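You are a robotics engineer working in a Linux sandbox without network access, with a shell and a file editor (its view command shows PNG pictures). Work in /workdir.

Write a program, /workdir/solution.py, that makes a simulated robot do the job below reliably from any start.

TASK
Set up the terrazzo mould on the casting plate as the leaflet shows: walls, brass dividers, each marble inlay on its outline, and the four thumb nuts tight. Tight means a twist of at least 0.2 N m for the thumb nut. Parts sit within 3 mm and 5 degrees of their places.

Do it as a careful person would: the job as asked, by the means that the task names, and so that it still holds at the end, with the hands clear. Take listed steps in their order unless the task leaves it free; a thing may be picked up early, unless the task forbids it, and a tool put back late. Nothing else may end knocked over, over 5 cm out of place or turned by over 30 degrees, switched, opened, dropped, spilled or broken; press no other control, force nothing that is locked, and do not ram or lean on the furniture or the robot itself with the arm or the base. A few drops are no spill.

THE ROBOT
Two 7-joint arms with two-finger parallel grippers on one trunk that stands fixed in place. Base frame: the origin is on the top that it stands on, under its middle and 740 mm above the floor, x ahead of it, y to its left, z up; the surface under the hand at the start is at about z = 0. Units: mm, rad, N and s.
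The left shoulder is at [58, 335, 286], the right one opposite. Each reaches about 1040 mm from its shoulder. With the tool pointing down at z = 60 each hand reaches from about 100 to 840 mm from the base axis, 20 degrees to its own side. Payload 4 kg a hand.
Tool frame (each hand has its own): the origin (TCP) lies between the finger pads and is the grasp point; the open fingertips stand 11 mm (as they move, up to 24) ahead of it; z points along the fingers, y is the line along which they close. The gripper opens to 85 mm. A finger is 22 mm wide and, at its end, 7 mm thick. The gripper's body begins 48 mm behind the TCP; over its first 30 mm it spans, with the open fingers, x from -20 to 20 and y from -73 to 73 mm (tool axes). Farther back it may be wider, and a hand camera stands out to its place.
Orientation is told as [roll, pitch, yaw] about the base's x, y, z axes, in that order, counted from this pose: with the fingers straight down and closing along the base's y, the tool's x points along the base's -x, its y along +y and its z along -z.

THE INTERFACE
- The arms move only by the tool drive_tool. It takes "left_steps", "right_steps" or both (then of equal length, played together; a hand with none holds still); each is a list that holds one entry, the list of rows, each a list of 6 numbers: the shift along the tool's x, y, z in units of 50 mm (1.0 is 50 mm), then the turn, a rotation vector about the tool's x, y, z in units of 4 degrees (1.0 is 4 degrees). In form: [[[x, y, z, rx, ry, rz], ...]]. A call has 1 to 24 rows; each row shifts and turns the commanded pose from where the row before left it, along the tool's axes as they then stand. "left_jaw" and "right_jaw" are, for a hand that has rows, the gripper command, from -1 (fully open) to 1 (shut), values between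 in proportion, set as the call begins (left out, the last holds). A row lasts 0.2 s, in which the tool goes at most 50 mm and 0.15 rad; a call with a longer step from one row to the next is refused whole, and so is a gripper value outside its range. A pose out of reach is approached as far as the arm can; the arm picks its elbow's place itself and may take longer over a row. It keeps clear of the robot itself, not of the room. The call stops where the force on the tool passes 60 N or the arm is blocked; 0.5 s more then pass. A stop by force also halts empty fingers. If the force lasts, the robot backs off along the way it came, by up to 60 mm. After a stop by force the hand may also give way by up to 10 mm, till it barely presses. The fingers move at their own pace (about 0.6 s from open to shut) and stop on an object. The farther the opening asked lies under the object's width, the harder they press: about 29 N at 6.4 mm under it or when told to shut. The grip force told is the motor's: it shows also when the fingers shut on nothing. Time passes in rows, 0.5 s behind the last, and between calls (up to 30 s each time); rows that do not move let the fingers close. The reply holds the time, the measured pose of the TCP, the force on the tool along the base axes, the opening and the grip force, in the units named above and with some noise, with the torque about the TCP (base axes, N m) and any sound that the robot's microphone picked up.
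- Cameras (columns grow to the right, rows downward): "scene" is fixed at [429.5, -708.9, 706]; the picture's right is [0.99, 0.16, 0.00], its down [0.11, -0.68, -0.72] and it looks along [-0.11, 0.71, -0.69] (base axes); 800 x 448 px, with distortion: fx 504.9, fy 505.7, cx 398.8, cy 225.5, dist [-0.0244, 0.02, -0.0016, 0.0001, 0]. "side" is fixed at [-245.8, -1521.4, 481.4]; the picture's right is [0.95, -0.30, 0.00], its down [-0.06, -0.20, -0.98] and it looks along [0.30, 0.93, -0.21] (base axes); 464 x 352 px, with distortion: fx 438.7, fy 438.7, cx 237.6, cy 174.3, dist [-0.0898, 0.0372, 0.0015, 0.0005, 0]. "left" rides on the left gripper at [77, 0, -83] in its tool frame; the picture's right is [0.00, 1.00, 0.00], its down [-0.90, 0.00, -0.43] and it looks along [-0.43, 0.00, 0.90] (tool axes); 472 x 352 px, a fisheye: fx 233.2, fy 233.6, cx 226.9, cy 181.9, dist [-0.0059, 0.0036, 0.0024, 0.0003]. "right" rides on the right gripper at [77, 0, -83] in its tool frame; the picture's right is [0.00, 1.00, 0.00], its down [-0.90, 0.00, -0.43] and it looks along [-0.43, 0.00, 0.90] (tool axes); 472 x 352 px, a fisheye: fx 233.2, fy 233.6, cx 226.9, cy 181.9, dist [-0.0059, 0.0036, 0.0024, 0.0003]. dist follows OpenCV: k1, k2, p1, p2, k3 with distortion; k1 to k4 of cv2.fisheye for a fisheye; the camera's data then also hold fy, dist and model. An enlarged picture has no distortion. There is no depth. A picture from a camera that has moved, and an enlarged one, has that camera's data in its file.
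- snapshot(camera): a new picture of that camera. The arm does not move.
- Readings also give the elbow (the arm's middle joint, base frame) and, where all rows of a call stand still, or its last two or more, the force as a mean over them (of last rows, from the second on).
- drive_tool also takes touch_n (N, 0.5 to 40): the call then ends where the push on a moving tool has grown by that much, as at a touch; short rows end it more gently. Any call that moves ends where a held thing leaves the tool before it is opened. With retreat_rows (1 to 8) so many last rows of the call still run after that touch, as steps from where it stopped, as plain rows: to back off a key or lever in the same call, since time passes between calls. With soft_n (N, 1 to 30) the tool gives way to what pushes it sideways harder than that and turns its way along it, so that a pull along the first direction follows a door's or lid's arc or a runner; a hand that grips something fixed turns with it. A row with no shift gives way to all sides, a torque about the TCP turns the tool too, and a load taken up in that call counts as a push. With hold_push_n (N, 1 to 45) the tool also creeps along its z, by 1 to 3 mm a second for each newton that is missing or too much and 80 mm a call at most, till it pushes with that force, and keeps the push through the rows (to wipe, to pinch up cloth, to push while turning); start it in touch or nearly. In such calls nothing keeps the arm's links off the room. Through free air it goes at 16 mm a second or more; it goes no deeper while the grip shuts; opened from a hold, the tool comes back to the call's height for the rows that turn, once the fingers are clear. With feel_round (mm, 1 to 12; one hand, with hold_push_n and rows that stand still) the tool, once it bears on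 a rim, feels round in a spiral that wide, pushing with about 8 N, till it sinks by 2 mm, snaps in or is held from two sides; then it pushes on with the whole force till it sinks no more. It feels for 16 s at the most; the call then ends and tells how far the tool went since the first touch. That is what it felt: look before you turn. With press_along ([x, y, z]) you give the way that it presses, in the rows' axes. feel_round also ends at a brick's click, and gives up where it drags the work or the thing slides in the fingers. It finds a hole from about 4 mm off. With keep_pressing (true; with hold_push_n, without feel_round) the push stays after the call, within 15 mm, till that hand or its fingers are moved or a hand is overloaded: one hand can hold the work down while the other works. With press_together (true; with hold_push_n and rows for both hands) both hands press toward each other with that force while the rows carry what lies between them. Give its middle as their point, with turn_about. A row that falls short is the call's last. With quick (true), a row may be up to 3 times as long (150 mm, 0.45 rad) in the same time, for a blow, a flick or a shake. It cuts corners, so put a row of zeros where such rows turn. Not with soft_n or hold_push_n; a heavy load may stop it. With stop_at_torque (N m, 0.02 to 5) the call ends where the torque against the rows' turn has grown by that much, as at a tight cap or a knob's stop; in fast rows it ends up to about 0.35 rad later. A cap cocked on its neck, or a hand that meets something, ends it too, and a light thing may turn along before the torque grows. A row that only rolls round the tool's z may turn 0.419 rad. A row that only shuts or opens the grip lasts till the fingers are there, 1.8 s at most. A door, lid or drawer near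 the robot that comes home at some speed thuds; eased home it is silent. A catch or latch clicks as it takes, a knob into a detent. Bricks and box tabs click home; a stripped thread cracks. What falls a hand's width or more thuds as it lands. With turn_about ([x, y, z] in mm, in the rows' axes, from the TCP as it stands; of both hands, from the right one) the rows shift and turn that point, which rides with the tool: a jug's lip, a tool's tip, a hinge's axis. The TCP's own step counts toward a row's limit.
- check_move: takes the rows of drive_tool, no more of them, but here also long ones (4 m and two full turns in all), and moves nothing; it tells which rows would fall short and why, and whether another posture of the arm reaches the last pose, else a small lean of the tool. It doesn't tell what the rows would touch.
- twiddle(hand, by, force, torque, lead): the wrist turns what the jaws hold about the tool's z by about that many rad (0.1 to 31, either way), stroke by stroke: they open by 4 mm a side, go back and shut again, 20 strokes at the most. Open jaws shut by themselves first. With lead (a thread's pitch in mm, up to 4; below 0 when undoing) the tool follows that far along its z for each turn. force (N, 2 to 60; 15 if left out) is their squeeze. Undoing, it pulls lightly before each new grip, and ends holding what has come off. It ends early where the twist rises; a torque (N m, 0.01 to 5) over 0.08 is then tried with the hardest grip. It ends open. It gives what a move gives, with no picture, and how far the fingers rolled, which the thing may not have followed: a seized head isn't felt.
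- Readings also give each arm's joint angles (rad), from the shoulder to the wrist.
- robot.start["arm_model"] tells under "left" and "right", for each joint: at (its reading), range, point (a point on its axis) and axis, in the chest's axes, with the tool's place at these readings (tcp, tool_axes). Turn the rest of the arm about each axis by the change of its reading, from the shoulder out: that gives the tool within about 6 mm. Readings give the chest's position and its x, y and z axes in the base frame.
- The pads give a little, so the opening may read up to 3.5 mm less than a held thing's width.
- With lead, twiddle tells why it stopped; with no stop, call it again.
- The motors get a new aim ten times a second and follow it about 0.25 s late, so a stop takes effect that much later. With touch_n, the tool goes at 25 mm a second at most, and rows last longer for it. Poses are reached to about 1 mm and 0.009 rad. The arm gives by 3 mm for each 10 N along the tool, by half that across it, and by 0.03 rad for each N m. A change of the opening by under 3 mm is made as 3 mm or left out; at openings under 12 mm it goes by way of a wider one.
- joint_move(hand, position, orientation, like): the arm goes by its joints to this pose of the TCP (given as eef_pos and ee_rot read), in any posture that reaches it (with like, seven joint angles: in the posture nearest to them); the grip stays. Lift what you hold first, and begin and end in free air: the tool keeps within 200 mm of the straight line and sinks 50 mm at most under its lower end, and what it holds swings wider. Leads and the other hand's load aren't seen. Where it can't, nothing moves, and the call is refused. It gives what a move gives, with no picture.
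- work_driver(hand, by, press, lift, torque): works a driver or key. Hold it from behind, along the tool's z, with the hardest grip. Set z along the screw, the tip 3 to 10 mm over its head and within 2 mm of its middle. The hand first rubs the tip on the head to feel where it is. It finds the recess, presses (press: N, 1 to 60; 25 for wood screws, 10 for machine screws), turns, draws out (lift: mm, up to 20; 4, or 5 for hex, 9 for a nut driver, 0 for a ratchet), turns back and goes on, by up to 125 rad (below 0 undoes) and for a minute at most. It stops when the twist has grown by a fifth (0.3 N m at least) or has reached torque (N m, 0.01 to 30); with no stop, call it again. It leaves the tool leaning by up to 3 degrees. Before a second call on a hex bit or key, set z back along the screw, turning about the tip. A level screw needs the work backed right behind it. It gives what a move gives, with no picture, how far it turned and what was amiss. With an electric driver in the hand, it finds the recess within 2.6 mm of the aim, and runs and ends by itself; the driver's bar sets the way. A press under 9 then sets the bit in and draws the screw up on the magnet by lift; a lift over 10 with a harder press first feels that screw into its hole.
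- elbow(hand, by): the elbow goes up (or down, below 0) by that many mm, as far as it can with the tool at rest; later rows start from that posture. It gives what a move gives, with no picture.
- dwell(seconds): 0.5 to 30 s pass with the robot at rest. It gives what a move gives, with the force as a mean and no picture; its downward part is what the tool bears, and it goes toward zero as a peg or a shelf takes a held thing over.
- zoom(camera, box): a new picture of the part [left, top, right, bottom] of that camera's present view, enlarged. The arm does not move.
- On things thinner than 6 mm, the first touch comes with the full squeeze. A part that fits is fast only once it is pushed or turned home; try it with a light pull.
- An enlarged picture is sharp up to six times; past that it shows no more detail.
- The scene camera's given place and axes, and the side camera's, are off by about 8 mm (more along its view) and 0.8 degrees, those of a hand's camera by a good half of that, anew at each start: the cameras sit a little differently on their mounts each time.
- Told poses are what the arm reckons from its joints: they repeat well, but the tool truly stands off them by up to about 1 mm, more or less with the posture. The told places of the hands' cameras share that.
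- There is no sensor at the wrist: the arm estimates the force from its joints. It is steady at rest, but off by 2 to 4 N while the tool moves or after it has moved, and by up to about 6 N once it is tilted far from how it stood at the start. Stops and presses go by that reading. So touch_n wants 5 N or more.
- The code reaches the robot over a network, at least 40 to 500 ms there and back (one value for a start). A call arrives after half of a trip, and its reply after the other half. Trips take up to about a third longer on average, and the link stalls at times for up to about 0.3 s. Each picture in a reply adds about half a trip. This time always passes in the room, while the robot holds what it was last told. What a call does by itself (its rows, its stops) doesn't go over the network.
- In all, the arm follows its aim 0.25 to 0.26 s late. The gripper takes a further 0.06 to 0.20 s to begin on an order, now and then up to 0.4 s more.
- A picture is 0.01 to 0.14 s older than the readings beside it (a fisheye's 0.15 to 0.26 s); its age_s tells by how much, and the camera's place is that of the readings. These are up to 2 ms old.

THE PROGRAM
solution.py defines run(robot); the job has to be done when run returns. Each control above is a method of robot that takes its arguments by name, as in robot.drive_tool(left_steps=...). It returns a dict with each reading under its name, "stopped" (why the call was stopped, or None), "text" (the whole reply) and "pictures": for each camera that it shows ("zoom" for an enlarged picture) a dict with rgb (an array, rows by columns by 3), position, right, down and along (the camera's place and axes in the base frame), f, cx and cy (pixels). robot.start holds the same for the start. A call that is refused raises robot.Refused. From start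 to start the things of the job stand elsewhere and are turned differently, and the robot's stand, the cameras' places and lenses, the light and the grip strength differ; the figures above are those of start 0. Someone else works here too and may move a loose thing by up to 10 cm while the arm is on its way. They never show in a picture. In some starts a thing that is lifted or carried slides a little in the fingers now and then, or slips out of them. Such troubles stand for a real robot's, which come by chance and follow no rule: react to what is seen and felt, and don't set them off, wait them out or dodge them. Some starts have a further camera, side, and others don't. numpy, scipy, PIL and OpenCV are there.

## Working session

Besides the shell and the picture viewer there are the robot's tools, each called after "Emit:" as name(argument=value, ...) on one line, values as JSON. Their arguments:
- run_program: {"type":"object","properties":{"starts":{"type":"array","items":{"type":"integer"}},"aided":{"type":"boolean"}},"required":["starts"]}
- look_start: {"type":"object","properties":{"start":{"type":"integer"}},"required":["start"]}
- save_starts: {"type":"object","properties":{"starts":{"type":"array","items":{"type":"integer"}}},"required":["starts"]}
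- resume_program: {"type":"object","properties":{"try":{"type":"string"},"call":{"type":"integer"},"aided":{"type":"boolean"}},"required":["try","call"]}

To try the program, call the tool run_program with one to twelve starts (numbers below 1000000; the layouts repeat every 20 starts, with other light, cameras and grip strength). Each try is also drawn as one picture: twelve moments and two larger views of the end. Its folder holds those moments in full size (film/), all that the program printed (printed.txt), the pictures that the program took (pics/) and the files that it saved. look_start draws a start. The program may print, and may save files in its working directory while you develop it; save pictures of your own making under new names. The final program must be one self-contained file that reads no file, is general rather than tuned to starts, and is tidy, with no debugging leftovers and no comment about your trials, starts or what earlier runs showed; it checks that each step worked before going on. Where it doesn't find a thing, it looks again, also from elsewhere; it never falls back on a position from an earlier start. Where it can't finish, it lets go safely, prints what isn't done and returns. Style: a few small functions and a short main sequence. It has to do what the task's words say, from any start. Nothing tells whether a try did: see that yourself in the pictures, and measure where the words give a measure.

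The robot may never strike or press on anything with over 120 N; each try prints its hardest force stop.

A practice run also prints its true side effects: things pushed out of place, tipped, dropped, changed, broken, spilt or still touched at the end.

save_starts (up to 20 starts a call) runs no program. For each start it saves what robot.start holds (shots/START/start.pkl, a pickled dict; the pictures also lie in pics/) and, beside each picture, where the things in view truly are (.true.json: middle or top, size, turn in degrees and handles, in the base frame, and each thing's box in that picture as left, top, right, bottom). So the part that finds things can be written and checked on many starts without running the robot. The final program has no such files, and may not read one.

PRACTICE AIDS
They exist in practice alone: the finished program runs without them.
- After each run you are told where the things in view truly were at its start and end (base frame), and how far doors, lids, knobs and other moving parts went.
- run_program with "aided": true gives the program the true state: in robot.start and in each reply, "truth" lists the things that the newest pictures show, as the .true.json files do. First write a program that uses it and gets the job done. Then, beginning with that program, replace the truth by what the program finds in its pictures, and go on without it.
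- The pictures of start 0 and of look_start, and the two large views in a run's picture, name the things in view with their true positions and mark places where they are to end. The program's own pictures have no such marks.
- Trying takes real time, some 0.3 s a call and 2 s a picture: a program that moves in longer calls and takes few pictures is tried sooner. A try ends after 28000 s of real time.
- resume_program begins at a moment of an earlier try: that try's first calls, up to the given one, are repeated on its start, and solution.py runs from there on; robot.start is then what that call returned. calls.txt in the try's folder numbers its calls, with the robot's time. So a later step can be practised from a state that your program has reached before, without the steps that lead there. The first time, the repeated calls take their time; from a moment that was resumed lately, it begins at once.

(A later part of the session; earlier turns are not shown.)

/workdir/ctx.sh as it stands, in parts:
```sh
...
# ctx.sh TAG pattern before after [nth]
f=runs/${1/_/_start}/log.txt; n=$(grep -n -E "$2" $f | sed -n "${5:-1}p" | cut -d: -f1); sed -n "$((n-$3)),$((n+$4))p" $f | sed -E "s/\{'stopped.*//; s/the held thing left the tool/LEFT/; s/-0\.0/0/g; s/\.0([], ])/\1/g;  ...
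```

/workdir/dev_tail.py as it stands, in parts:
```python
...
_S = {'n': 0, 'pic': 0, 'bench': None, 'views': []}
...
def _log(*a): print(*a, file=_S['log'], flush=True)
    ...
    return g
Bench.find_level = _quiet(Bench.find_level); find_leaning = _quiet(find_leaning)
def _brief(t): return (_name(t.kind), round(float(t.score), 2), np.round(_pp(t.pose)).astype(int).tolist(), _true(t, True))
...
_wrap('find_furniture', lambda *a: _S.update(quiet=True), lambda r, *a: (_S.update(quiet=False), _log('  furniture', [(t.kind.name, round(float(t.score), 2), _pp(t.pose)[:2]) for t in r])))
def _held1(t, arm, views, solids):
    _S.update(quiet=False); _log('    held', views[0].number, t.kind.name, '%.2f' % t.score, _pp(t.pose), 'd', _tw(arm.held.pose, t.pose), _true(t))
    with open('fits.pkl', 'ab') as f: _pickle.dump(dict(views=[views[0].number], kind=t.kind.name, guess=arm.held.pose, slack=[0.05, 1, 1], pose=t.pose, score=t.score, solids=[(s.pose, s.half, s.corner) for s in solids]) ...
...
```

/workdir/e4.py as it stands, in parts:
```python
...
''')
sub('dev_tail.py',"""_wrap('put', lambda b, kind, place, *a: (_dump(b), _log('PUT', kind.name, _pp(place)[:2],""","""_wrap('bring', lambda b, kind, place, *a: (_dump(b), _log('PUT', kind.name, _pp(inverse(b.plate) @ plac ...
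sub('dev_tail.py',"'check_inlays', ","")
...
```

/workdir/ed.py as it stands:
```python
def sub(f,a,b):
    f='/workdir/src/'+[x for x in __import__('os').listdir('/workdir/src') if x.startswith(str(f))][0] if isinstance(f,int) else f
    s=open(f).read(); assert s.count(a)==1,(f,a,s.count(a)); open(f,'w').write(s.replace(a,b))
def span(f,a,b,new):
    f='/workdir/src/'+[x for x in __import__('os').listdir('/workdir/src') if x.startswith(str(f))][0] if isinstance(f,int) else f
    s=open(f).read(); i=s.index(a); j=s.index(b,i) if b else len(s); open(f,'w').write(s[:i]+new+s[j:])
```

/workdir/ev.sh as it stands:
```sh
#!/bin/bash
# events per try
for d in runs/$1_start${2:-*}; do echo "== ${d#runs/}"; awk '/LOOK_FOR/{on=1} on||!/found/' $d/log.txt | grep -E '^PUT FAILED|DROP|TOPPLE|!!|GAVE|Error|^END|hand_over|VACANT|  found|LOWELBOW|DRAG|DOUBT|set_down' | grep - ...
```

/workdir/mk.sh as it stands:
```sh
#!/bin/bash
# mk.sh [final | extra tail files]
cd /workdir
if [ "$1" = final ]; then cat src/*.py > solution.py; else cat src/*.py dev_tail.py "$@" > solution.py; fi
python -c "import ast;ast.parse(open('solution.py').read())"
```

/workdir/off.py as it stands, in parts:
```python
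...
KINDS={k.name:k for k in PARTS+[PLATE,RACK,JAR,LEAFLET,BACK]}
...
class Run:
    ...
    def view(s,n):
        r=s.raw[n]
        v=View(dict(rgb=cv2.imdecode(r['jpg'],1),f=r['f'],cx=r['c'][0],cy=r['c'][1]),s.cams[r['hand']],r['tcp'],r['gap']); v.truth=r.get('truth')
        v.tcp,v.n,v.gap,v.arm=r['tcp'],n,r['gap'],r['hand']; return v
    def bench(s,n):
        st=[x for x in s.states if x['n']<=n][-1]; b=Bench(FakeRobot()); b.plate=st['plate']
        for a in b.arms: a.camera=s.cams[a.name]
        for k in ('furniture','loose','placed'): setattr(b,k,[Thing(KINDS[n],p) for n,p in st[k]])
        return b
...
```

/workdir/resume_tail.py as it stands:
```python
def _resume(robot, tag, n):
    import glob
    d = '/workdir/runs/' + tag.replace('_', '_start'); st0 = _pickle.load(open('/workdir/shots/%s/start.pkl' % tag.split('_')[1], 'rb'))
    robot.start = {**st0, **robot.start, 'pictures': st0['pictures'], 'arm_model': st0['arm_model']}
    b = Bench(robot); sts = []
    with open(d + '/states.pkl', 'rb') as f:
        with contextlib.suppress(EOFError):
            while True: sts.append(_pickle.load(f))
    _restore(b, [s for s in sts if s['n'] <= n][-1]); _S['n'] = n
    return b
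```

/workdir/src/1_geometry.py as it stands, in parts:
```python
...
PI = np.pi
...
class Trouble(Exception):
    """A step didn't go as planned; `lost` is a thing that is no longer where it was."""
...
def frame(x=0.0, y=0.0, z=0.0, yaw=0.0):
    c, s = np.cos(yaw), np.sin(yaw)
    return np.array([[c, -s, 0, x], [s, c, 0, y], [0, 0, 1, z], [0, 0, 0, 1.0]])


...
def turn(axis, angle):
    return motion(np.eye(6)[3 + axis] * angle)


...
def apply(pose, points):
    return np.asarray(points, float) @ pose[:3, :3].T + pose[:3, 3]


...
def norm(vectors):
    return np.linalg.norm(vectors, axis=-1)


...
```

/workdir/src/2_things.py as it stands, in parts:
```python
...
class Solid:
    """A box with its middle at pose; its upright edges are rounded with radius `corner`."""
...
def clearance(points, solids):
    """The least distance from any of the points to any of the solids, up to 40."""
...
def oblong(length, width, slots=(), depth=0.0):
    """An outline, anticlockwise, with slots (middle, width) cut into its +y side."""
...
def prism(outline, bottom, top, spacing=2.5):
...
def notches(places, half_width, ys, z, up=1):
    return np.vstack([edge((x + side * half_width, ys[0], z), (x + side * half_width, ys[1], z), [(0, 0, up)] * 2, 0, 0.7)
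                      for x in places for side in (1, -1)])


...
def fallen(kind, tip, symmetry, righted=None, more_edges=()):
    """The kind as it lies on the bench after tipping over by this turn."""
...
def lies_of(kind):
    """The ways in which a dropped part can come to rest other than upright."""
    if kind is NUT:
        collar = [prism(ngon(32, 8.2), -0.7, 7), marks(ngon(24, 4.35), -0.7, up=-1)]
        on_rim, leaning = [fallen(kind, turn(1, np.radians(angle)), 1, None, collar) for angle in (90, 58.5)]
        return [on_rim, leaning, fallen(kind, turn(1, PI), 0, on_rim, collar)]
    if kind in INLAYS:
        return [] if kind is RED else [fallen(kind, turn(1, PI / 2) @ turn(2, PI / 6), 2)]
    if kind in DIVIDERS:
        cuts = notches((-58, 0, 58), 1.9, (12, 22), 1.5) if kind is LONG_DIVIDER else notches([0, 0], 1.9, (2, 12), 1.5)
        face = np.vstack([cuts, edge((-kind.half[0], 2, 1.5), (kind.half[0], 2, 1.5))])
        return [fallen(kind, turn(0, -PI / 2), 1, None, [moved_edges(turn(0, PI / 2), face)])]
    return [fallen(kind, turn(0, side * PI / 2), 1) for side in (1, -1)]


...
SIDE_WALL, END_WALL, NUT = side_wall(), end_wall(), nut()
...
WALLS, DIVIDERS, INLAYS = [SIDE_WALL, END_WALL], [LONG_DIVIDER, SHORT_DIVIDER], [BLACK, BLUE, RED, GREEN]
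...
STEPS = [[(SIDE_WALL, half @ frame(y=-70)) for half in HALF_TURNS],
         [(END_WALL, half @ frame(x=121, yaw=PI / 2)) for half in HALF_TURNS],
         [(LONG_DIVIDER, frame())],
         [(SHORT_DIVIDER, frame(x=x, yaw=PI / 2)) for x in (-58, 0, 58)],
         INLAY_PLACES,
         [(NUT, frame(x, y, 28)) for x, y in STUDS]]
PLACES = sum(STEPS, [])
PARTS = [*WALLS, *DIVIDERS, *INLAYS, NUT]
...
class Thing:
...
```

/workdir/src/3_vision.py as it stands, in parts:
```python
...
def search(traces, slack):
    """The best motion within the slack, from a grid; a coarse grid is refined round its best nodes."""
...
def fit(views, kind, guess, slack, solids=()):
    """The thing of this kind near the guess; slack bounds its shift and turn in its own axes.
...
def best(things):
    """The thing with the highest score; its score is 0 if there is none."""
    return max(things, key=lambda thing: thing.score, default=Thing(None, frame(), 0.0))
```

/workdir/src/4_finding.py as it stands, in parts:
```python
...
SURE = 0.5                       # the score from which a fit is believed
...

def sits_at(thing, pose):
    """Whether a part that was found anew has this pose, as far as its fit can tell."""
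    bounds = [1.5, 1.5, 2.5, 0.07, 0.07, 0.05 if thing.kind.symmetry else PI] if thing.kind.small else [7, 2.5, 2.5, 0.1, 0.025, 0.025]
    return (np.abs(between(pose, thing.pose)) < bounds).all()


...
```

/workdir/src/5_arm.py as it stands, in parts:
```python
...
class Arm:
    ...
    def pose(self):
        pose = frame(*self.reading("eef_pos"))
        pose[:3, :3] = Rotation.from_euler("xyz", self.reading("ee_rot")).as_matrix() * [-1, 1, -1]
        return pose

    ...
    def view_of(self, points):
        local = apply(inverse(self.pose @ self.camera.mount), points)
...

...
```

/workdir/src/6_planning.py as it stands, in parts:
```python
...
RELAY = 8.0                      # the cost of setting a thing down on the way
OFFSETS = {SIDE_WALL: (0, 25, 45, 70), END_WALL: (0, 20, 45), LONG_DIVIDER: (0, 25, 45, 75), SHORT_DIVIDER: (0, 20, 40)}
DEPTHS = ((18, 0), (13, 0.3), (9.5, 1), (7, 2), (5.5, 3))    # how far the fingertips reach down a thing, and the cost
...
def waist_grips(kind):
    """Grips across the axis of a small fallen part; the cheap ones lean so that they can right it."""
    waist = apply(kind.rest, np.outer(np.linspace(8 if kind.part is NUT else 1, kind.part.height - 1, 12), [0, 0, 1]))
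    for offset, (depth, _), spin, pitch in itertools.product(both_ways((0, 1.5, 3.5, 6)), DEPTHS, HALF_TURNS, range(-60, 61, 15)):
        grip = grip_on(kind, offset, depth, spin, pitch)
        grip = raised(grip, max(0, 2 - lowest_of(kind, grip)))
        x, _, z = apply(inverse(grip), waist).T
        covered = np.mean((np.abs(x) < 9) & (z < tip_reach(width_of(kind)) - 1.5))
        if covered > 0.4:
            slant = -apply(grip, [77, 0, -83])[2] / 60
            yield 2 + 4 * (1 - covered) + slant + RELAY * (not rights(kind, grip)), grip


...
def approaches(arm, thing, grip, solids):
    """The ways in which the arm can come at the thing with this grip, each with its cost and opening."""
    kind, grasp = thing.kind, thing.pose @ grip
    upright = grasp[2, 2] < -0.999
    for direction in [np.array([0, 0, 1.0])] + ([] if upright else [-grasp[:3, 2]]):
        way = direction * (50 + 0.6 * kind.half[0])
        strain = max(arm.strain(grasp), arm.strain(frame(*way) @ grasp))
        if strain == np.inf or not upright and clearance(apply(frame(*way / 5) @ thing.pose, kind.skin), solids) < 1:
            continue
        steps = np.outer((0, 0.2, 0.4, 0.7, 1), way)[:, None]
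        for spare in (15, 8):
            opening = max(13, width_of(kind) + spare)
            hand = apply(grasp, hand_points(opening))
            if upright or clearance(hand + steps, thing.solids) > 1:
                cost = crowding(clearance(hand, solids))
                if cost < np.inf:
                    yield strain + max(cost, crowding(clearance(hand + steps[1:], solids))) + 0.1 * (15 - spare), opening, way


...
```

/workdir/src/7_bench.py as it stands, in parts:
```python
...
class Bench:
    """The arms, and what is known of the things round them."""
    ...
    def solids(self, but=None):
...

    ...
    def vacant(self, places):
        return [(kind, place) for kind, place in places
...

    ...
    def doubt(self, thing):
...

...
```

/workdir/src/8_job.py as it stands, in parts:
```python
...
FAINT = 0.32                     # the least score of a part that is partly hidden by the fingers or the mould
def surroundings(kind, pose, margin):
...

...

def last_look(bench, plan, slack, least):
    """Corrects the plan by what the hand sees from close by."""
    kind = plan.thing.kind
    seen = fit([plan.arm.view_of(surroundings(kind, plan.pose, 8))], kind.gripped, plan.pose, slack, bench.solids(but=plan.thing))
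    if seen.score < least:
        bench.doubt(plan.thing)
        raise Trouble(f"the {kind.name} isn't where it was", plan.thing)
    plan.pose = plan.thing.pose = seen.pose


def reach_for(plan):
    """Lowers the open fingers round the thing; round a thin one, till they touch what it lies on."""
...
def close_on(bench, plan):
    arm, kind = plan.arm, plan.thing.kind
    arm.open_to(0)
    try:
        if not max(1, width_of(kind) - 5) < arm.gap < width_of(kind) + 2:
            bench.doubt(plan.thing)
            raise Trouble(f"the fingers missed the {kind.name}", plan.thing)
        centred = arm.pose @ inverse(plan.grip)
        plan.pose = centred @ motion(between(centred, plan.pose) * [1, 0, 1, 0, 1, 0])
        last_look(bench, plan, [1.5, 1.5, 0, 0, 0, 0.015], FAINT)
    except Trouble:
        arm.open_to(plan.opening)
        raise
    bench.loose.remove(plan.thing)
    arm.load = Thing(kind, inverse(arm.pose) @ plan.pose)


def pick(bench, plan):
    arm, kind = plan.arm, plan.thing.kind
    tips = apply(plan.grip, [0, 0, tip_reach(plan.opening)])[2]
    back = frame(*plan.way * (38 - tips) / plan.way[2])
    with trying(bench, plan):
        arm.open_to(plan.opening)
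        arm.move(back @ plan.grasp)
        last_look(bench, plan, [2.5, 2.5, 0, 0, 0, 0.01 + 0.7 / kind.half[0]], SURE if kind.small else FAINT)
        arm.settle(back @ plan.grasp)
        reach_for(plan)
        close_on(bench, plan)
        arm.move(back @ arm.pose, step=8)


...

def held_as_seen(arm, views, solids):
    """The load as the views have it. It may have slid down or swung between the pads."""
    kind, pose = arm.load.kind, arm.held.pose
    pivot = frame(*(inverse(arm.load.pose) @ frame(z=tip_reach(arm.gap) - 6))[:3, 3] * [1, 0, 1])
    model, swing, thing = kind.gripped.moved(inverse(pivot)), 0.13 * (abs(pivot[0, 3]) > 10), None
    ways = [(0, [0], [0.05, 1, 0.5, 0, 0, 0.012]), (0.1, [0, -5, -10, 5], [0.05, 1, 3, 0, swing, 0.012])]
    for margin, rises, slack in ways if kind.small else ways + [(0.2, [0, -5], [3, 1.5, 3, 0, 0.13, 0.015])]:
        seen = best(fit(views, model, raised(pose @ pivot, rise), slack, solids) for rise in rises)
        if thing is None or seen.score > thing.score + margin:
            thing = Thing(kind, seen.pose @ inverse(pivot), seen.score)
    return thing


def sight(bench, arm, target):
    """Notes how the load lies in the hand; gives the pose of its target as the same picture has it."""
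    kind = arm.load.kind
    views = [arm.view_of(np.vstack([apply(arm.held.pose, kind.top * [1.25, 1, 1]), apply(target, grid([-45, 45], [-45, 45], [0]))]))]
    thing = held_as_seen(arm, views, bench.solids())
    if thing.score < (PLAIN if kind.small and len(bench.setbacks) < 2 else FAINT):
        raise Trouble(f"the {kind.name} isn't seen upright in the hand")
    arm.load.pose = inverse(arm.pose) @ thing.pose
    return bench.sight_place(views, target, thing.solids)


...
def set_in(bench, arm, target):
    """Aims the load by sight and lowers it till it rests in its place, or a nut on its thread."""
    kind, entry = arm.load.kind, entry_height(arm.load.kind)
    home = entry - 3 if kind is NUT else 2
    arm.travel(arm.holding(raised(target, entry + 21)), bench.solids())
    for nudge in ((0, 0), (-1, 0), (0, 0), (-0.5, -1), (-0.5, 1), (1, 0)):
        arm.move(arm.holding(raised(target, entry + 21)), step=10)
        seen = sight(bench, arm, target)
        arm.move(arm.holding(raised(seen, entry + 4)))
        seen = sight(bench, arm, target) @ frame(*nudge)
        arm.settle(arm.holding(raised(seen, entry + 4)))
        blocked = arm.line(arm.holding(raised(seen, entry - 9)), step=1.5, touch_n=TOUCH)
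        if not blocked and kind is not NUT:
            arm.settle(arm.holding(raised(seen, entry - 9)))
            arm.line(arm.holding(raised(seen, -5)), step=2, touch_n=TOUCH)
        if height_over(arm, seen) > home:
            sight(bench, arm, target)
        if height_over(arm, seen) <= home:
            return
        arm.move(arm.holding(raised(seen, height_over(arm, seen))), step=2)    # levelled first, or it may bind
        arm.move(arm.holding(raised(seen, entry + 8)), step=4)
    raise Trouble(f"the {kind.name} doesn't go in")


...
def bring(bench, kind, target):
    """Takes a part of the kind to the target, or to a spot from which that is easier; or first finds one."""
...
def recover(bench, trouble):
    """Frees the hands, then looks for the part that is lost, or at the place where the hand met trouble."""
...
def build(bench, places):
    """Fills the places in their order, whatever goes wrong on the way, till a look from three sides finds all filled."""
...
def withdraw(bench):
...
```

View /workdir/v/a.png

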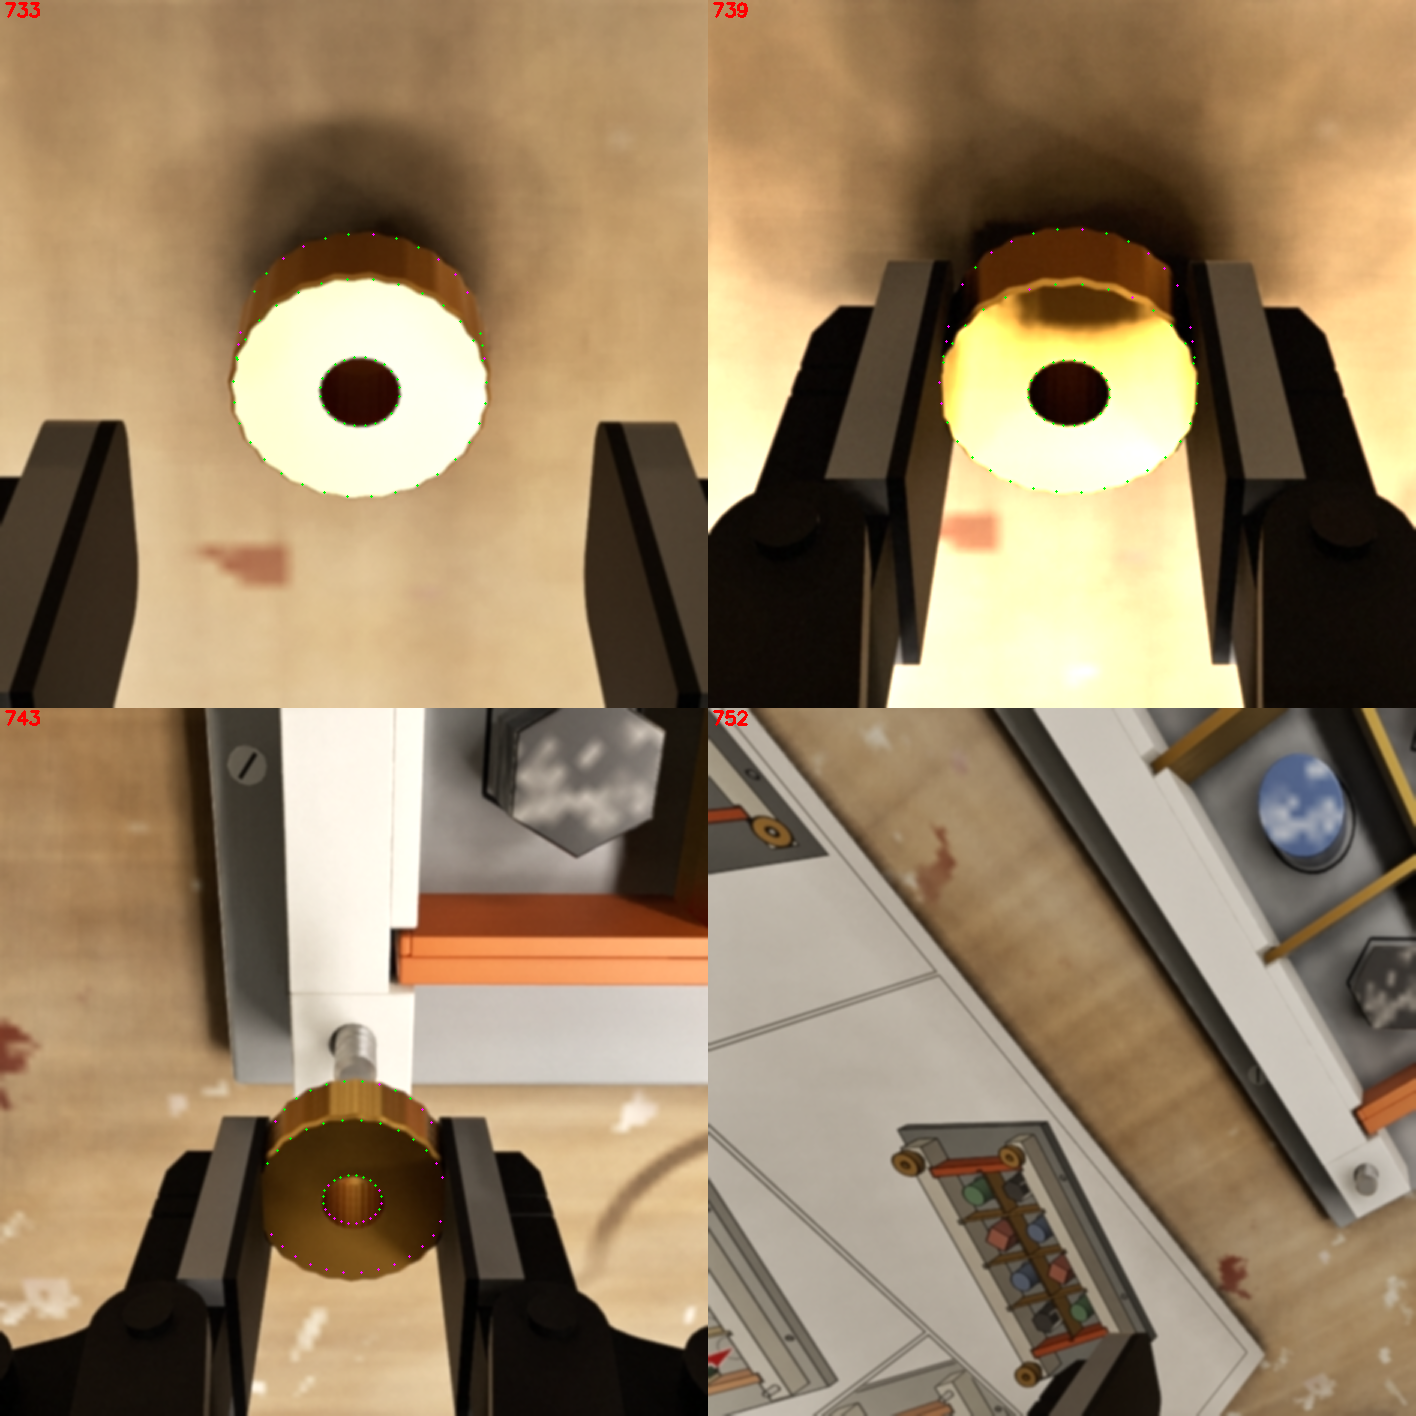

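```bash
cd /workdir; cat > e5.py <<'E'
from ed import *
sub(2, '''    return [fallen(kind, turn(0, side * PI / 2), 1) for side in (1, -1)]
''', '''    block = prism(oblong(*2 * kind.half[:2] - 0.3), 0.15, kind.height - 0.15, 4)
    slots_up, slots_down = [fallen(replace(kind, edges=block), turn(0, side * PI / 2), 1, kind) for side in (1, -1)]
    return [replace(slots_up, edges=np.vstack([slots_up.edges, slot_lines(kind)])), slots_down]


def slot_lines(wall):
    """The edges of the slots of a wall that lies with them upward."""
    slots = [((-58, 0, 58), 1.9), ((-121, 121), 5.5)] if wall is SIDE_WALL else [([0], 1.9)]
    return np.vstack([notches(places, half_width, (-11, 11), 2 * wall.half[1])[::3] for places, half_width in slots])
''')
sub(4, '''def sits_at(thing, pose):''', '''def lie_of_wall(views, thing, solids):
    """How a fallen wall lies: with its slots up if they show, else with them down."""
    up, down = lies_of(thing.kind.part)
    slots = fit(views, replace(up, edges=slot_lines(up.part)), thing.pose, [1.5, 0.1, 0, 0, 0, 0], solids)
    return up if slots.score > 0.3 else down


def score_elsewhere(views, thing, solids):
    """How well a long part fits at best when it is shifted along its length."""
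    slides = () if thing.kind.small else np.outer(np.arange(20, 101, 16), (1, -1)).ravel()
    return best(fit(views, thing.kind, thing.pose @ frame(slide), [8, 1.5, 0, 0, 0, 0.005], solids) for slide in slides).score


def sits_at(thing, pose):''')
sub(7, '''                    thing.pose = seen.pose

''', '''                    thing.pose = seen.pose
                    thing.kind = lie_of_wall(views, thing, solids) if kind.righted in WALLS else kind

''')
sub(8, '''def held_as_seen(arm, views, solids):
    """The load as the views have it. It may have slid down or swung between the pads."""''', '''def held_as_seen(arm, views, solids, pushed):
    """The load as the views have it. It may have slid down or swung between the pads, the more so once pushed."""''')
sub(8, "ways + [(0.2, [0, -5]", "ways + [(0.08 if pushed else 0.2, [0, -5]")
sub(8, "def sight(bench, arm, target):", "def sight(bench, arm, target, pushed=False):")
sub(8, "held_as_seen(arm, views, bench.solids())", "held_as_seen(arm, views, bench.solids(), pushed)")
sub(8, '''            sight(bench, arm, target)
        if height''', '''            sight(bench, arm, target, pushed=True)
        if height''')
sub(6, '''        steps = np.outer((0, 0.2, 0.4, 0.7, 1), way)[:, None]
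''', '''        steps = np.outer((0, 0.2, 0.4, 0.7, 1), way)[:, None]
        strain += RELAY * (clearance(apply(grasp, SIGHT_LINE) + steps[:3], solids) < 0)
''')
sub(6, '''OFFSETS =''', '''SIGHT_LINE = np.outer(np.linspace(0.3, 1, 12), (77, 0, -83))    # from the TCP to the hand's camera
OFFSETS =''')
sub(6, "-apply(grip, [77, 0, -83])[2] / 60", "-apply(grip, SIGHT_LINE[-1])[2] / 60")
sub('dev_tail.py', "def _held1(t, arm, views, solids):", "def _held1(t, arm, views, solids, *a):")
E
python e5.py; cat t71.py; cat t72.py
```

```text
from off import *
def scan(V,k,pose,S):
    out=[]
    for s in np.arange(-96,97,16):
        f=fit(V,k.gripped,pose@frame(s),[8,1.5,0,0,0,0.005],S); out.append((f.score,between(pose,f.pose)[0]))
    return out
for tag in sys.argv[1:]:
    r=Run(tag); rows=[]
    for f in r.fits:
        k=KINDS.get(f['kind'])
        if k is None or k.small or k.part not in PARTS: continue
        sl=f['slack']; stage={8:'hover',2.5:'near',1.5:'shut'}.get(sl[0])
        if not stage or (stage=='hover' and (f['score']<.45 or norm(r.raw[f['views'][0]]['tcp'][:2,3]-f['pose'][:2,3])>80 or any(g['views']==f['views'] and g['kind']==f['kind'] and g['score']>f['score'] and norm(g['pose'][:2,3]-f['pose'][:2,3])<9 for g in r.fits))): continue
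        if stage=='shut': continue
        V=[r.view(n) for n in f['views']]; S=[Solid(*x) for x in f['solids']]
        o=scan(V,k,f['pose'],S); n=fit(V,k.gripped,f['pose'],[2,1.5,0,0,0,0.005],S).score
        far=max(x for x in o if abs(x[1])>10)
        print(tag,f['views'][0],stage,f['kind'].replace(' ','_'),'%.2f %.2f %.2f %.0f'%(n-far[0],n,far[0],far[1]),flush=True)
from off import *
import re
for tag in sys.argv[1:]:
    r=Run(tag); L=open(r.dir+'/log.txt').read().split('\n')
    for f in r.fits:
        if f['slack'][0]!=0.05 or f['kind'] not in ('side wall','end wall','long divider','short divider'): continue
        n=f['views'][0]; i=[j for j,l in enumerate(L) if l.startswith('    held %d '%n)][0]; blocked='STOP' in L[i-1]
        if not blocked and f['kind']!='side wall': continue
        v=r.view(n); k=KINDS[f['kind']]; S=[Solid(*x) for x in f['solids']]; pose=f['guess']
        pivot=frame(*(inverse(pose)@v.tcp@frame(z=tip_reach(v.gap)-6))[:3,3]*[1,0,1]); model=k.gripped.moved(inverse(pivot)); out=[]
        for rises,slack in (([0],[0.05,1,0.5,0,0,0.012]),([0],[0.05,1,1,0,0.13,0.012]),([0,-5],[3,1.5,3,0,0.13,0.015])):
            s=best(fit([v],model,raised(pose@pivot,z),slack,S) for z in rises); e=between(pose@pivot,s.pose)
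            out.append((s.score,'%.2f x%.1f z%.1f t%.1f'%(s.score,e[0],e[2],np.degrees(e[4]))))
        print(tag,n,f['kind'][:5],'BLOCKED' if blocked else 'free','%.2f'%(out[1][0]-out[0][0]),[o[1] for o in out],L[i].split('TRUE')[-1][-8:] if 'TRUE' in L[i] else '',flush=True)
```

```bash
cd /workdir; cat > t76.py <<'E'
from off import *
for tag in sys.argv[1:]:
    r=Run(tag)
    for f in r.fits:
        k=KINDS.get(f['kind'])
        if k is None or k.small or k.part not in PARTS: continue
        sl=f['slack']; stage={2.5:'near',1.5:'shut'}.get(sl[0])
        if not stage: continue
        V=[r.view(n) for n in f['views']]; S=[Solid(*x) for x in f['solids']]
        t=time.time(); seen=fit(V,k.gripped,f['guess'],sl,S); e=score_elsewhere(V,seen,S)
        print(tag,f['views'][0],stage,f['kind'].replace(' ','_'),'%.2f %.2f %.2f %.1fs'%(seen.score-e,seen.score,e,time.time()-t),flush=True)
E
(python t76.py 020_4{0,1,2,3,4,5} 019_0 019_1 017_18 > v/x1.txt &  python t76.py 020_4{6,7,8,9} 020_5{0,1} 019_6 014_8 014_11 > v/x2.txt; wait); cat v/x1.txt v/x2.txt | wc -l; cat v/x1.txt v/x2.txt | sort -k5,5g | head -24
```

```text
327
014_8 151 near long_divider/0 -0.59 0.22 0.81 0.3s
014_8 105 near long_divider/0 -0.28 0.16 0.44 0.3s
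014_8 136 near long_divider/0 -0.27 0.20 0.47 0.3s
014_8 121 near long_divider/0 -0.24 0.19 0.43 0.3s
019_0 112 near side_wall -0.19 0.07 0.27 0.3s
020_43 75 near side_wall -0.17 0.49 0.66 0.4s
020_43 80 shut side_wall -0.16 0.36 0.52 0.3s
020_50 292 shut long_divider -0.16 0.70 0.85 0.2s
020_43 292 shut end_wall -0.14 0.52 0.66 0.2s
020_48 306 shut long_divider -0.11 0.76 0.87 0.3s
014_11 165 shut end_wall -0.10 0.59 0.69 0.2s
020_46 244 shut long_divider -0.10 0.66 0.76 0.3s
020_49 240 shut long_divider -0.10 0.72 0.82 0.2s
020_40 308 shut long_divider -0.09 0.76 0.86 0.3s
020_44 244 shut long_divider -0.08 0.70 0.77 0.3s
020_49 154 shut end_wall -0.08 0.53 0.61 0.2s
017_18 103 near side_wall -0.07 0.15 0.22 0.3s
017_18 135 near side_wall -0.07 0.52 0.60 0.3s
019_0 340 near short_divider -0.07 0.73 0.80 0.2s
020_42 224 shut long_divider -0.07 0.82 0.88 0.3s
020_47 229 shut end_wall -0.07 0.61 0.68 0.3s
020_44 202 shut end_wall -0.06 0.68 0.74 0.2s
020_46 104 shut side_wall -0.06 0.54 0.60 0.4s
017_18 267 shut side_wall/1 -0.05 0.53 0.57 0.2s
```

```bash
cd /workdir; cat > e6.py <<'E'
from ed import *
span(8, "def last_look(", "    if seen.score < least:", '''def last_look(bench, plan, shut):
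    """Corrects the plan by what the hand sees from close by, before or after the fingers shut."""
    kind, solids = plan.thing.kind, bench.solids(but=plan.thing)
    views = [plan.arm.view_of(surroundings(kind, plan.pose, 8))]
    slack = [1.5, 1.5, 0, 0, 0, 0.015] if shut else [2.5, 2.5, 0, 0, 0, 0.01 + 0.7 / kind.half[0]]
    seen = fit(views, kind.gripped, plan.pose, slack, solids)
    least = FAINT if shut else SURE if kind.small else max(FAINT, score_elsewhere(views, seen, solids) - 0.12)
''')
sub(8, "last_look(bench, plan, [1.5, 1.5, 0, 0, 0, 0.015], FAINT)", "last_look(bench, plan, shut=True)")
sub(8, "last_look(bench, plan, [2.5, 2.5, 0, 0, 0, 0.01 + 0.7 / kind.half[0]], SURE if kind.small else FAINT)", "last_look(bench, plan, shut=False)")
sub(4, '''    slides = () if thing.kind.small else np.outer(np.arange(20, 101, 16), (1, -1)).ravel()
''', '''    slides = np.outer(np.arange(20, 101, 16), (1, -1)).ravel()
''')
sub('dev_tail.py', "Bench.find_level = _quiet", '''def _hush(f):
    def g(*a, **k):
        q = _S.get('quiet'); _S['quiet'] = True
        try: r = f(*a, **k); _log('    elsewhere %.2f' % r); return r
        finally: _S['quiet'] = q
    return g
score_elsewhere = _hush(score_elsewhere)
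Bench.find_level = _quiet''')
E
python e6.py; sed -n '/^def last_look/,/^def reach_for/p' src/8_job.py
cat > t77.py <<'E'
import glob,re,collections,sys
C=collections.defaultdict(list)
for f in sorted(glob.glob('runs/%s_*/log.txt'%sys.argv[1])):
    kind=None;n=None
    for l in open(f):
        if l.startswith('PUT'): kind=' '.join(l.split()[1:3])
        if l.startswith('  set_in'): n=0
        elif n is not None and re.search(r"#\d+ [lr] (9|10|11) \{'touch_n': 7",l): n+=1
        elif n is not None and re.match(r'  (inspect|tighten|!!)',l):
            C[kind].append(str(n)+('!' if '!!' in l else '')+('(%s)'%f.split('start')[1].split('/')[0] if n>1 else '')); n=None
for k,v in C.items(): print(k,dict(collections.Counter(v)))
E
python t77.py 020
```

```text
def last_look(bench, plan, shut):
    """Corrects the plan by what the hand sees from close by, before or after the fingers shut."""
    kind, solids = plan.thing.kind, bench.solids(but=plan.thing)
    views = [plan.arm.view_of(surroundings(kind, plan.pose, 8))]
    slack = [1.5, 1.5, 0, 0, 0, 0.015] if shut else [2.5, 2.5, 0, 0, 0, 0.01 + 0.7 / kind.half[0]]
    seen = fit(views, kind.gripped, plan.pose, slack, solids)
    least = FAINT if shut else SURE if kind.small else max(FAINT, score_elsewhere(views, seen, solids) - 0.12)
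    if seen.score < least:
        bench.doubt(plan.thing)
        raise Trouble(f"the {kind.name} isn't where it was", plan.thing)
    plan.pose = plan.thing.pose = seen.pose


def reach_for(plan):
side wall {'1': 19, '3(40)': 1, '5!(43)': 1, '0!': 1, '3(44)': 1, '3(45)': 1, '1!': 1, '4!(48)': 1, '3(50)': 1}
end wall {'1': 24, '0!': 1}
long divider {'1': 12}
short divider {'0!': 2, '1': 35, '4(40)': 1}
black hexagon {'1!': 1, '1': 23}
blue round {'1': 24}
red square {'1': 24}
green round {'0!': 1, '1': 24}
thumb nut {'4(40)': 1, '1': 40, '0!': 2, '2(43)': 2, '2(45)': 2, '2(46)': 1, '2(49)': 1, '2(50)': 1}
```

```bash
cd /workdir; for s in 44 45 50 48 40; do echo == $s; awk '/^PUT side/{on=1} /^PUT end/{on=0} on' runs/020_start$s/log.txt | awk '/set_in/{on=1} /inspect|!!/{print; on=0} on' | grep -E "set_in|held|touch_n|settled|!!" | sed -E "s/\{'stopped.*//; s/-0\.0/0/g; s/\.0([], ])/\1/g; s/, / /g; s/ J( -?[0-9.]+){7}//; s/^ +//; s/\{'touch_n': 7\} t[0-9]+//; s/side wall //; s/STOP in row/STOP/; s/\((left|right) hand\): touch//; s/ +$//" | cut -c1-100 | awk '/set_in/{if(n>9)printf "%s",buf; buf="";n=0} {buf=buf $0 "\n"; n++} END{if(n>9)printf "%s",buf}' | head -16; done
```

```text
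== 44
set_in
held 109 0.52 [455.5 -100.3 78.5 -0.2 -0.3 90.1] d [0 0 1.1 0 0 0]
held 111 0.50 [454.5 -99.8 60.6 0.2 0.3 90] d [0 0.1 0.3 0 0 -0.1]
settled [0 0.3 0.3 -0.2 0.3 -0.3]
#112 r 10 {'touch_n': 7.0} t236 [454.7 -99.7 79] F [1.6 -0.3 -2] g 23.9
settled [-0.1 -0.1 -0.3 0.1 0.2 0]
#113 r 20 {'touch_n': 7.0} t241 [454.6 -99.9 48.8] F [0.3 1.6 -2.9] g 23.9   STOP 20
held 114 0.50 [454.9 -99.6 17.4 0.1 -0.2 90.3] d [0 0 0.6 0 0 -0.1]
held 118 0.49 [454.7 -99.8 77.7 0 -0.2 90.2] d [0 0 -0.6 0 0 -0.1]
held 120 0.55 [455 -100 59.6 0.3 -0.1 90.2] d [0 0 -0.1 0 0 0]
settled [0.2 -0.3 -0.4 -0.3 -0.1 -0.2]
#123 r 10 {'touch_n': 7.0} t253 [455.2 -101.1 90.5] F [1.1 0.7 -2] g 23.9   STOP 5
held 124 0.57 [455.4 -100.9 58.2 0.3 -0.1 90.1] d [0 0 -0.2 0 0 0]
held 128 0.56 [455.4 -99.9 76.7 -0.4 0.2 90.1] d [0 0 -0.1 0 0 0]
held 130 0.50 [454.3 -99.3 60.7 0.3 -0.1 90.6] d [0 0 -0.1 0 0 0]
settled [-0.4 0.2 0.5 -0.3 -0.1 -0.2]
== 45
set_in
held 117 0.61 [453.9 -0.3 75.8 0.1 -0.2 90.1] d [-0.1 0.1 -0.8 0 0 0]
held 119 0.63 [455.7 -1.4 60.7 0 -0.1 90.1] d [0 0 0.1 0 0 0]
settled [-0.2 0.3 0.3 0 0.1 0.2]
#120 l 10 {'touch_n': 7.0} t240 [455.8 -25.9 90.1] F [-0.8 -1.2 -2.1] g 24   STOP 6
held 121 0.59 [455.6 -1.1 55.9 0 0 90.1] d [0 0 0 0 0 0]
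held 125 0.59 [454.9 -0.4 77.3 -0.1 -0.2 90.4] d [0 0 -0.1 0 0 0]
held 127 0.58 [455.7 -1.3 59.6 -0.2 0.1 89.6] d [0 0 0 0 0 0]
settled [-0.5 0.4 -0.2 -0.1 -0.1 -0.2]
#132 l 10 {'touch_n': 7.0} t252 [456.5 -26.8 90.4] F [-1 -0.1 -2.9] g 24   STOP 7
held 133 0.62 [456.1 -2 56.2 0.3 0 90.1] d [0 0.1 0.1 0 0 0]
held 137 0.63 [454.3 -0.7 77.4 -0.2 -0.2 90.1] d [0 0 0 0 0 0]
held 139 0.58 [455.7 -0.9 60.7 -0.2 0.4 89.6] d [0 0 0 0 0 0]
settled [0.3 0.1 0 0.3 0.1 0.2]
#141 l 10 {'touch_n': 7.0} t261 [454.7 -25.8 82.2] F [-1.7 0.1 -1] g 24
settled [-0.2 0.1 0.1 -0.1 0 0.1]
== 50
set_in
held 83 0.54 [315.4 -149.7 76.7 0 -0.1 -90.2] d [0 0 -0.5 0 0 0]
held 85 0.57 [317.2 -149 60 -0.1 0.4 -90.7] d [0 0 -0.1 0 0 0]
settled [0.3 0.2 0.3 0 -0.1 -0.2]
#87 r 10 {'touch_n': 7.0} t194 [316.8 -148.6 90.1] F [-0.1 0.5 -0.2] g 23.9   STOP 6
held 88 0.56 [316.4 -149.1 56.4 0 -0.1 -90.8] d [0 0 0.2 0 0 -0.1]
held 92 0.56 [315.7 -149.7 77.9 0 0 -90.3] d [0 0 -0.1 0 0 0]
held 94 0.54 [316.3 -149.2 60 0 0 -90.8] d [0 0 0.1 0 0 0]
settled [0.2 0.2 0.2 0 0 -0.3]
#97 r 10 {'touch_n': 7.0} t204 [316.9 -147.7 90.3] F [-0.4 1.3 -0.4] g 23.9   STOP 6
held 98 0.54 [316.5 -148.2 56.7 0 0 -90.9] d [0 0 0.1 0 0 -0.1]
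held 102 0.54 [314.6 -149.6 77 -0.1 0.3 -90.4] d [0 0 -0.1 0 0 0]
held 104 0.55 [316.7 -149.4 60 0 0 -90.4] d [0 0.1 -0.1 0 0 0]
settled [0.1 0.3 -0.3 0 0 0.2]
#105 r 10 {'touch_n': 7.0} t212 [316.8 -149.2 81.4] F [-1.4 0.2 -0.5] g 23.9
settled [-0.2 0 0.4 0 0 0.2]
== 48
set_in
held 140 0.49 [455.9 -49.3 77.4 -0.3 0.2 90.1] d [0 0.1 -0.5 0 0 0]
held 142 0.58 [454.9 -50.9 59.7 0.3 0.2 90] d [0.1 -0.1 -0.4 0 0 0]
settled [-0.2 -0.3 0.1 0.2 -0.2 0.1]
#147 l 10 {'touch_n': 7.0} t340 [455.7 -50 98.3] F [-0.1 0.2 -2.5] g 23.9   STOP 8
held 148 0.51 [455.3 -49.8 55.6 -0.3 -0.3 90.1] d [0 0 0.2 0 0 0]
held 152 0.53 [454.9 -49.6 77.7 -0.2 0 89.9] d [0 0.1 0.1 0 0 0]
held 154 0.54 [456.1 -50.5 60.6 -0.2 0 89.9] d [0 -0.1 -0.1 0 0 0]
settled [-0.2 0.1 -0.6 0.3 0 -0.1]
#157 l 10 {'touch_n': 7.0} t351 [456.6 -51.2 98.9] F [-1.1 -1.6 -1] g 23.9   STOP 6
held 158 0.56 [455.7 -51.3 56.2 0.4 0 89.9] d [0 0 0 0 0 0]
held 162 0.54 [454.1 -50.2 77.1 -0.1 -0.1 89.8] d [0 0 -0.2 0 0 0]
held 164 0.54 [455.6 -49.8 60.6 0 0.4 90.4] d [0 0 0.1 0 0 0]
settled [0.4 -0.3 0.1 0 -0.4 -0.1]
#167 l 10 {'touch_n': 7.0} t364 [456 -50.1 91.1] F [-1.3 -1.6 2.6] g 23.9
settled [0.3 -0.3 0.5 0.3 -0.3 0.2]
== 40
set_in
held 110 0.59 [454.7 -0.6 77.5 0 -0.4 89.7] d [0 0.1 -0.5 0 0 0]
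held 112 0.62 [455.3 -1.2 59.6 0 0.1 89.7] d [0 0 -0.1 0 0 0]
settled [0.1 0.3 -0.7 0 -0.1 0]
#113 l 10 {'touch_n': 7.0} t251 [455.5 -1.2 82.5] F [1.4 0.6 0.3] g 23.9
settled [-0.1 0.5 0.7 0 0.4 -0.2]
#114 l 21 {'touch_n': 7.0} t253 [455.2 -1.1 80.3] F [1.2 2.3 -3.5] g 23.9   STOP 4
held 115 0.63 [455.3 -0.2 47.1 0 -4.3 89.9] d [1.1 0 1.2 0 -4.4 0]
held 119 0.50 [454.7 -1 77.4 0 0 89.8] d [0 0 0 0 0 0]
held 121 0.50 [455.4 -1.1 60.3 0 0 89.8] d [0 0 0.1 0 0 0]
settled [0.2 -0.5 -0.1 0 0 0.1]
#124 l 10 {'touch_n': 7.0} t267 [455.3 0.3 81.3] F [1.6 3.5 0.1] g 23.9
settled [0.8 -0.1 -0.4 -0.3 0.3 0.2]
#129 l 20 {'touch_n': 7.0} t275 [455.1 0 67.8] F [2.5 4.5 -4.8] g 23.9   STOP 9
held 130 0.57 [455.1 -1.3 34.4 0.1 -0.5 89.9] d [0 -0.1 -0.3 0 0 0.1]
held 134 0.49 [453.7 -1.1 77.6 0 0.1 89.9] d [0 0.1 0.3 0 0 0]
```

```bash
cd /workdir; ls shots | tr '\n' ' '; cat > e7.py <<'E'
from ed import *
sub(8, "home = entry - 3 if kind is NUT else 2\n", "home = entry - 3 if kind is NUT else 2 + kind.half[0] / 100\n")
E
python e7.py; cat > exp_tail.py <<'E'
def _main(robot):
    b = _resume(robot, '020_43', 140)
    lost = Thing(SIDE_WALL, frame(315, -100, 35, -PI / 2))
    b.loose = [t for t in b.loose if not (t.kind is SIDE_WALL and abs(t.pose[1, 3] - 142) < 5)]
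    recover(b, Trouble('slipped', lost))
    build(b, STEPS[0]); withdraw(b)
E
./mk.sh resume_tail.py exp_tail.py; sed -n '/#138/,/#141/p' runs/020_start43/log.txt | cut -c1-120; grep -n -E "^ *(138|139|140|141|785)\b" runs/020_start43/calls.txt | cut -c1-100
```

```text
0 1 10 11 12 13 14 15 16 17 18 19 2 3 4 5 6 7 8 9 138:138 257.4 s zoom
139:139 258.7 s drive_tool
140:140 261.2 s drive_tool
141:141 262.9 s drive_tool
785:785 1331.7 s drive_tool
```

Emit:
save_starts(starts=[43,51])

```text
shots/43: start.pkl, pics/000_scene.true.json, pics/000_right.true.json, pics/000_left.true.json, pics/000_side.true.json
shots/51: start.pkl, pics/000_scene.true.json, pics/000_right.true.json, pics/000_left.true.json, pics/000_side.true.json
```

Emit:
resume_program(try="020_start43", call=140)

```text
start 43: the program ran to its end; ended at 592 s after 149 calls; force stops 0; side effects: none; picture: runs/022_start43/film.png
truly, at the start (base frame, mm): side wall middle [344.0, 142.0, 14.0], turned 180.0 degrees; end wall middle [335.0, 245.0, 14.0], turned 180.0 degrees; side wall middle [387.0, 194.0, 14.0], turned -176.0 degrees; end wall middle [283.0, 361.0, 14.0], turned 82.0 degrees; long divider middle [371.0, -286.0, 12.0], turned 9.0 degrees; short divider middle [385.0, -370.0, 18.0], turned 0.0 degrees; short divider middle [385.0, -410.0, 18.0], turned 0.0 degrees; short divider middle [385.0, -450.0, 18.0], turned 0.0 degrees; round inlay middle [167.0, -34.0, 12.0], turned 47.0 degrees; round inlay middle [102.0, -90.0, 12.0], turned 48.0 degrees; square inlay middle [255.0, -375.0, 12.0], turned 177.0 degrees; square inlay middle [177.0, 44.0, 12.0], turned -74.0 degrees; round inlay middle [213.0, -172.0, 12.0], turned 53.0 degrees; round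 inlay middle [155.0, 136.0, 12.0], turned 131.0 degrees; hexagon inlay middle [256.0, 69.0, 12.0], turned 117.0 degrees; hexagon inlay middle [510.0, -171.0, 12.0], turned 88.0 degrees
truly, at the end (base frame, mm): side wall middle [315.0, -100.0, 29.0], turned -90.0 degrees; end wall middle [335.0, 245.0, 14.0], turned 180.0 degrees; side wall middle [454.0, -99.0, 29.0], turned 90.0 degrees; end wall middle [283.0, 361.0, 14.0], turned 82.0 degrees; long divider middle [371.0, -286.0, 12.0], turned 9.0 degrees; short divider middle [385.0, -370.0, 18.0], turned 0.0 degrees; short divider middle [385.0, -410.0, 18.0], turned 0.0 degrees; short divider middle [385.0, -450.0, 18.0], turned 0.0 degrees; round inlay middle [167.0, -34.0, 12.0], turned 47.0 degrees; round inlay middle [102.0, -90.0, 12.0], turned 48.0 degrees; square inlay middle [255.0, -375.0, 12.0], turned 177.0 degrees; square inlay middle [177.0, 44.0, 12.0], turned -74.0 degrees; round inlay middle [213.0, -172.0, 12.0], turned 53.0 degrees; round inlay middle [155.0, 136.0, 12.0], turned 131.0 degrees; hexagon inlay middle [253.0, 68.0, 12.0], turned 114.0 degrees; hexagon inlay middle [510.0, -171.0, 12.0], turned 88.0 degrees
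```

```bash
cd /workdir; N=40 W=130 ./ev.sh 022 43; cat > exp_tail.py <<'E'
def _main(robot):
    b = _resume(robot, '020_51', 785)
    lost = min([t for t in b.loose if t.kind is NUT], key=lambda t: norm(t.pose[:2, 3] - (604, 223))); b.doubt(lost)
    recover(b, Trouble('moved', lost))
    b.loose = [t for t in b.loose if t.pose[0, 3] > 590]
    kind, place = b.vacant(PLACES)[0]
    bring(b, kind, b.plate @ place); withdraw(b)
E
./mk.sh resume_tail.py exp_tail.py
```

```text
== 022_start43
!! slipped call 140;found 154 [(side wall/1 0.85 [305 -40 15 0 0 -79] )];hand_over;!! the side wall slipped out call 193;found 208 [(side wall 1 [315 -100 15 0 0 -90] )];!! the side wall slipped out call 224;found 237 [(side wall/1 0.97 [390 161 0 0 0 -175] )];hand_over;END real 483 cpu 119 calls 289 pics 38;
```

Emit:
resume_program(try="020_start51", call=785)

```text
start 51: the program ran to its end; ended at 2104 s after 45 calls; force stops 0; side effects: none; picture: runs/023_start51/film.png
truly, at the start (base frame, mm): side wall middle [385.0, 25.0, 14.0], turned 180.0 degrees; end wall middle [160.0, 211.0, 14.0], turned 75.0 degrees; side wall middle [248.0, 93.0, 14.0], turned 0.0 degrees; end wall middle [303.0, 258.0, 14.0], turned 91.0 degrees; long divider middle [299.0, -374.0, 12.0], turned -2.0 degrees; short divider middle [385.0, -470.0, 18.0], turned 0.0 degrees; short divider middle [385.0, -510.0, 18.0], turned 0.0 degrees; short divider middle [385.0, -550.0, 18.0], turned 0.0 degrees; round inlay middle [161.0, -163.0, 12.0], turned -138.0 degrees; round inlay middle [31.0, -90.0, 12.0], turned 162.0 degrees; square inlay middle [279.0, -421.0, 12.0], turned 99.0 degrees; square inlay middle [187.0, -550.0, 12.0], turned 16.0 degrees; round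 inlay middle [266.0, -200.0, 12.0], turned -168.0 degrees; round inlay middle [513.0, -111.0, 12.0], turned -137.0 degrees; hexagon inlay middle [231.0, -249.0, 12.0], turned -179.0 degrees; hexagon inlay middle [229.0, -102.0, 12.0], turned -90.0 degrees
truly, at the end (base frame, mm): side wall middle [456.0, -200.0, 29.0], turned 90.0 degrees; end wall middle [385.0, -321.0, 29.0], turned 0.0 degrees; side wall middle [315.0, -200.0, 29.0], turned -90.0 degrees; end wall middle [385.0, -79.0, 29.0], turned -180.0 degrees; long divider middle [385.0, -200.0, 27.0], turned -90.0 degrees; short divider middle [386.0, -142.0, 27.0], turned 0.0 degrees; short divider middle [385.0, -200.0, 27.0], turned 0.0 degrees; short divider middle [385.0, -258.0, 27.0], turned 0.0 degrees; round inlay middle [355.0, -112.0, 27.0], turned 86.0 degrees; round inlay middle [414.0, -287.0, 27.0], turned 178.0 degrees; square inlay middle [356.0, -171.0, 27.0], turned 134.0 degrees; square inlay middle [414.0, -229.0, 27.0], turned 135.0 degrees; round inlay middle [356.0, -229.0, 27.0], turned 56.0 degrees; round inlay middle [415.0, -171.0, 27.0], turned -107.0 degrees; hexagon inlay middle [356.0, -287.0, 27.0], turned -90.0 degrees; hexagon inlay middle [414.0, -113.0, 27.0], turned 90.0 degrees
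```

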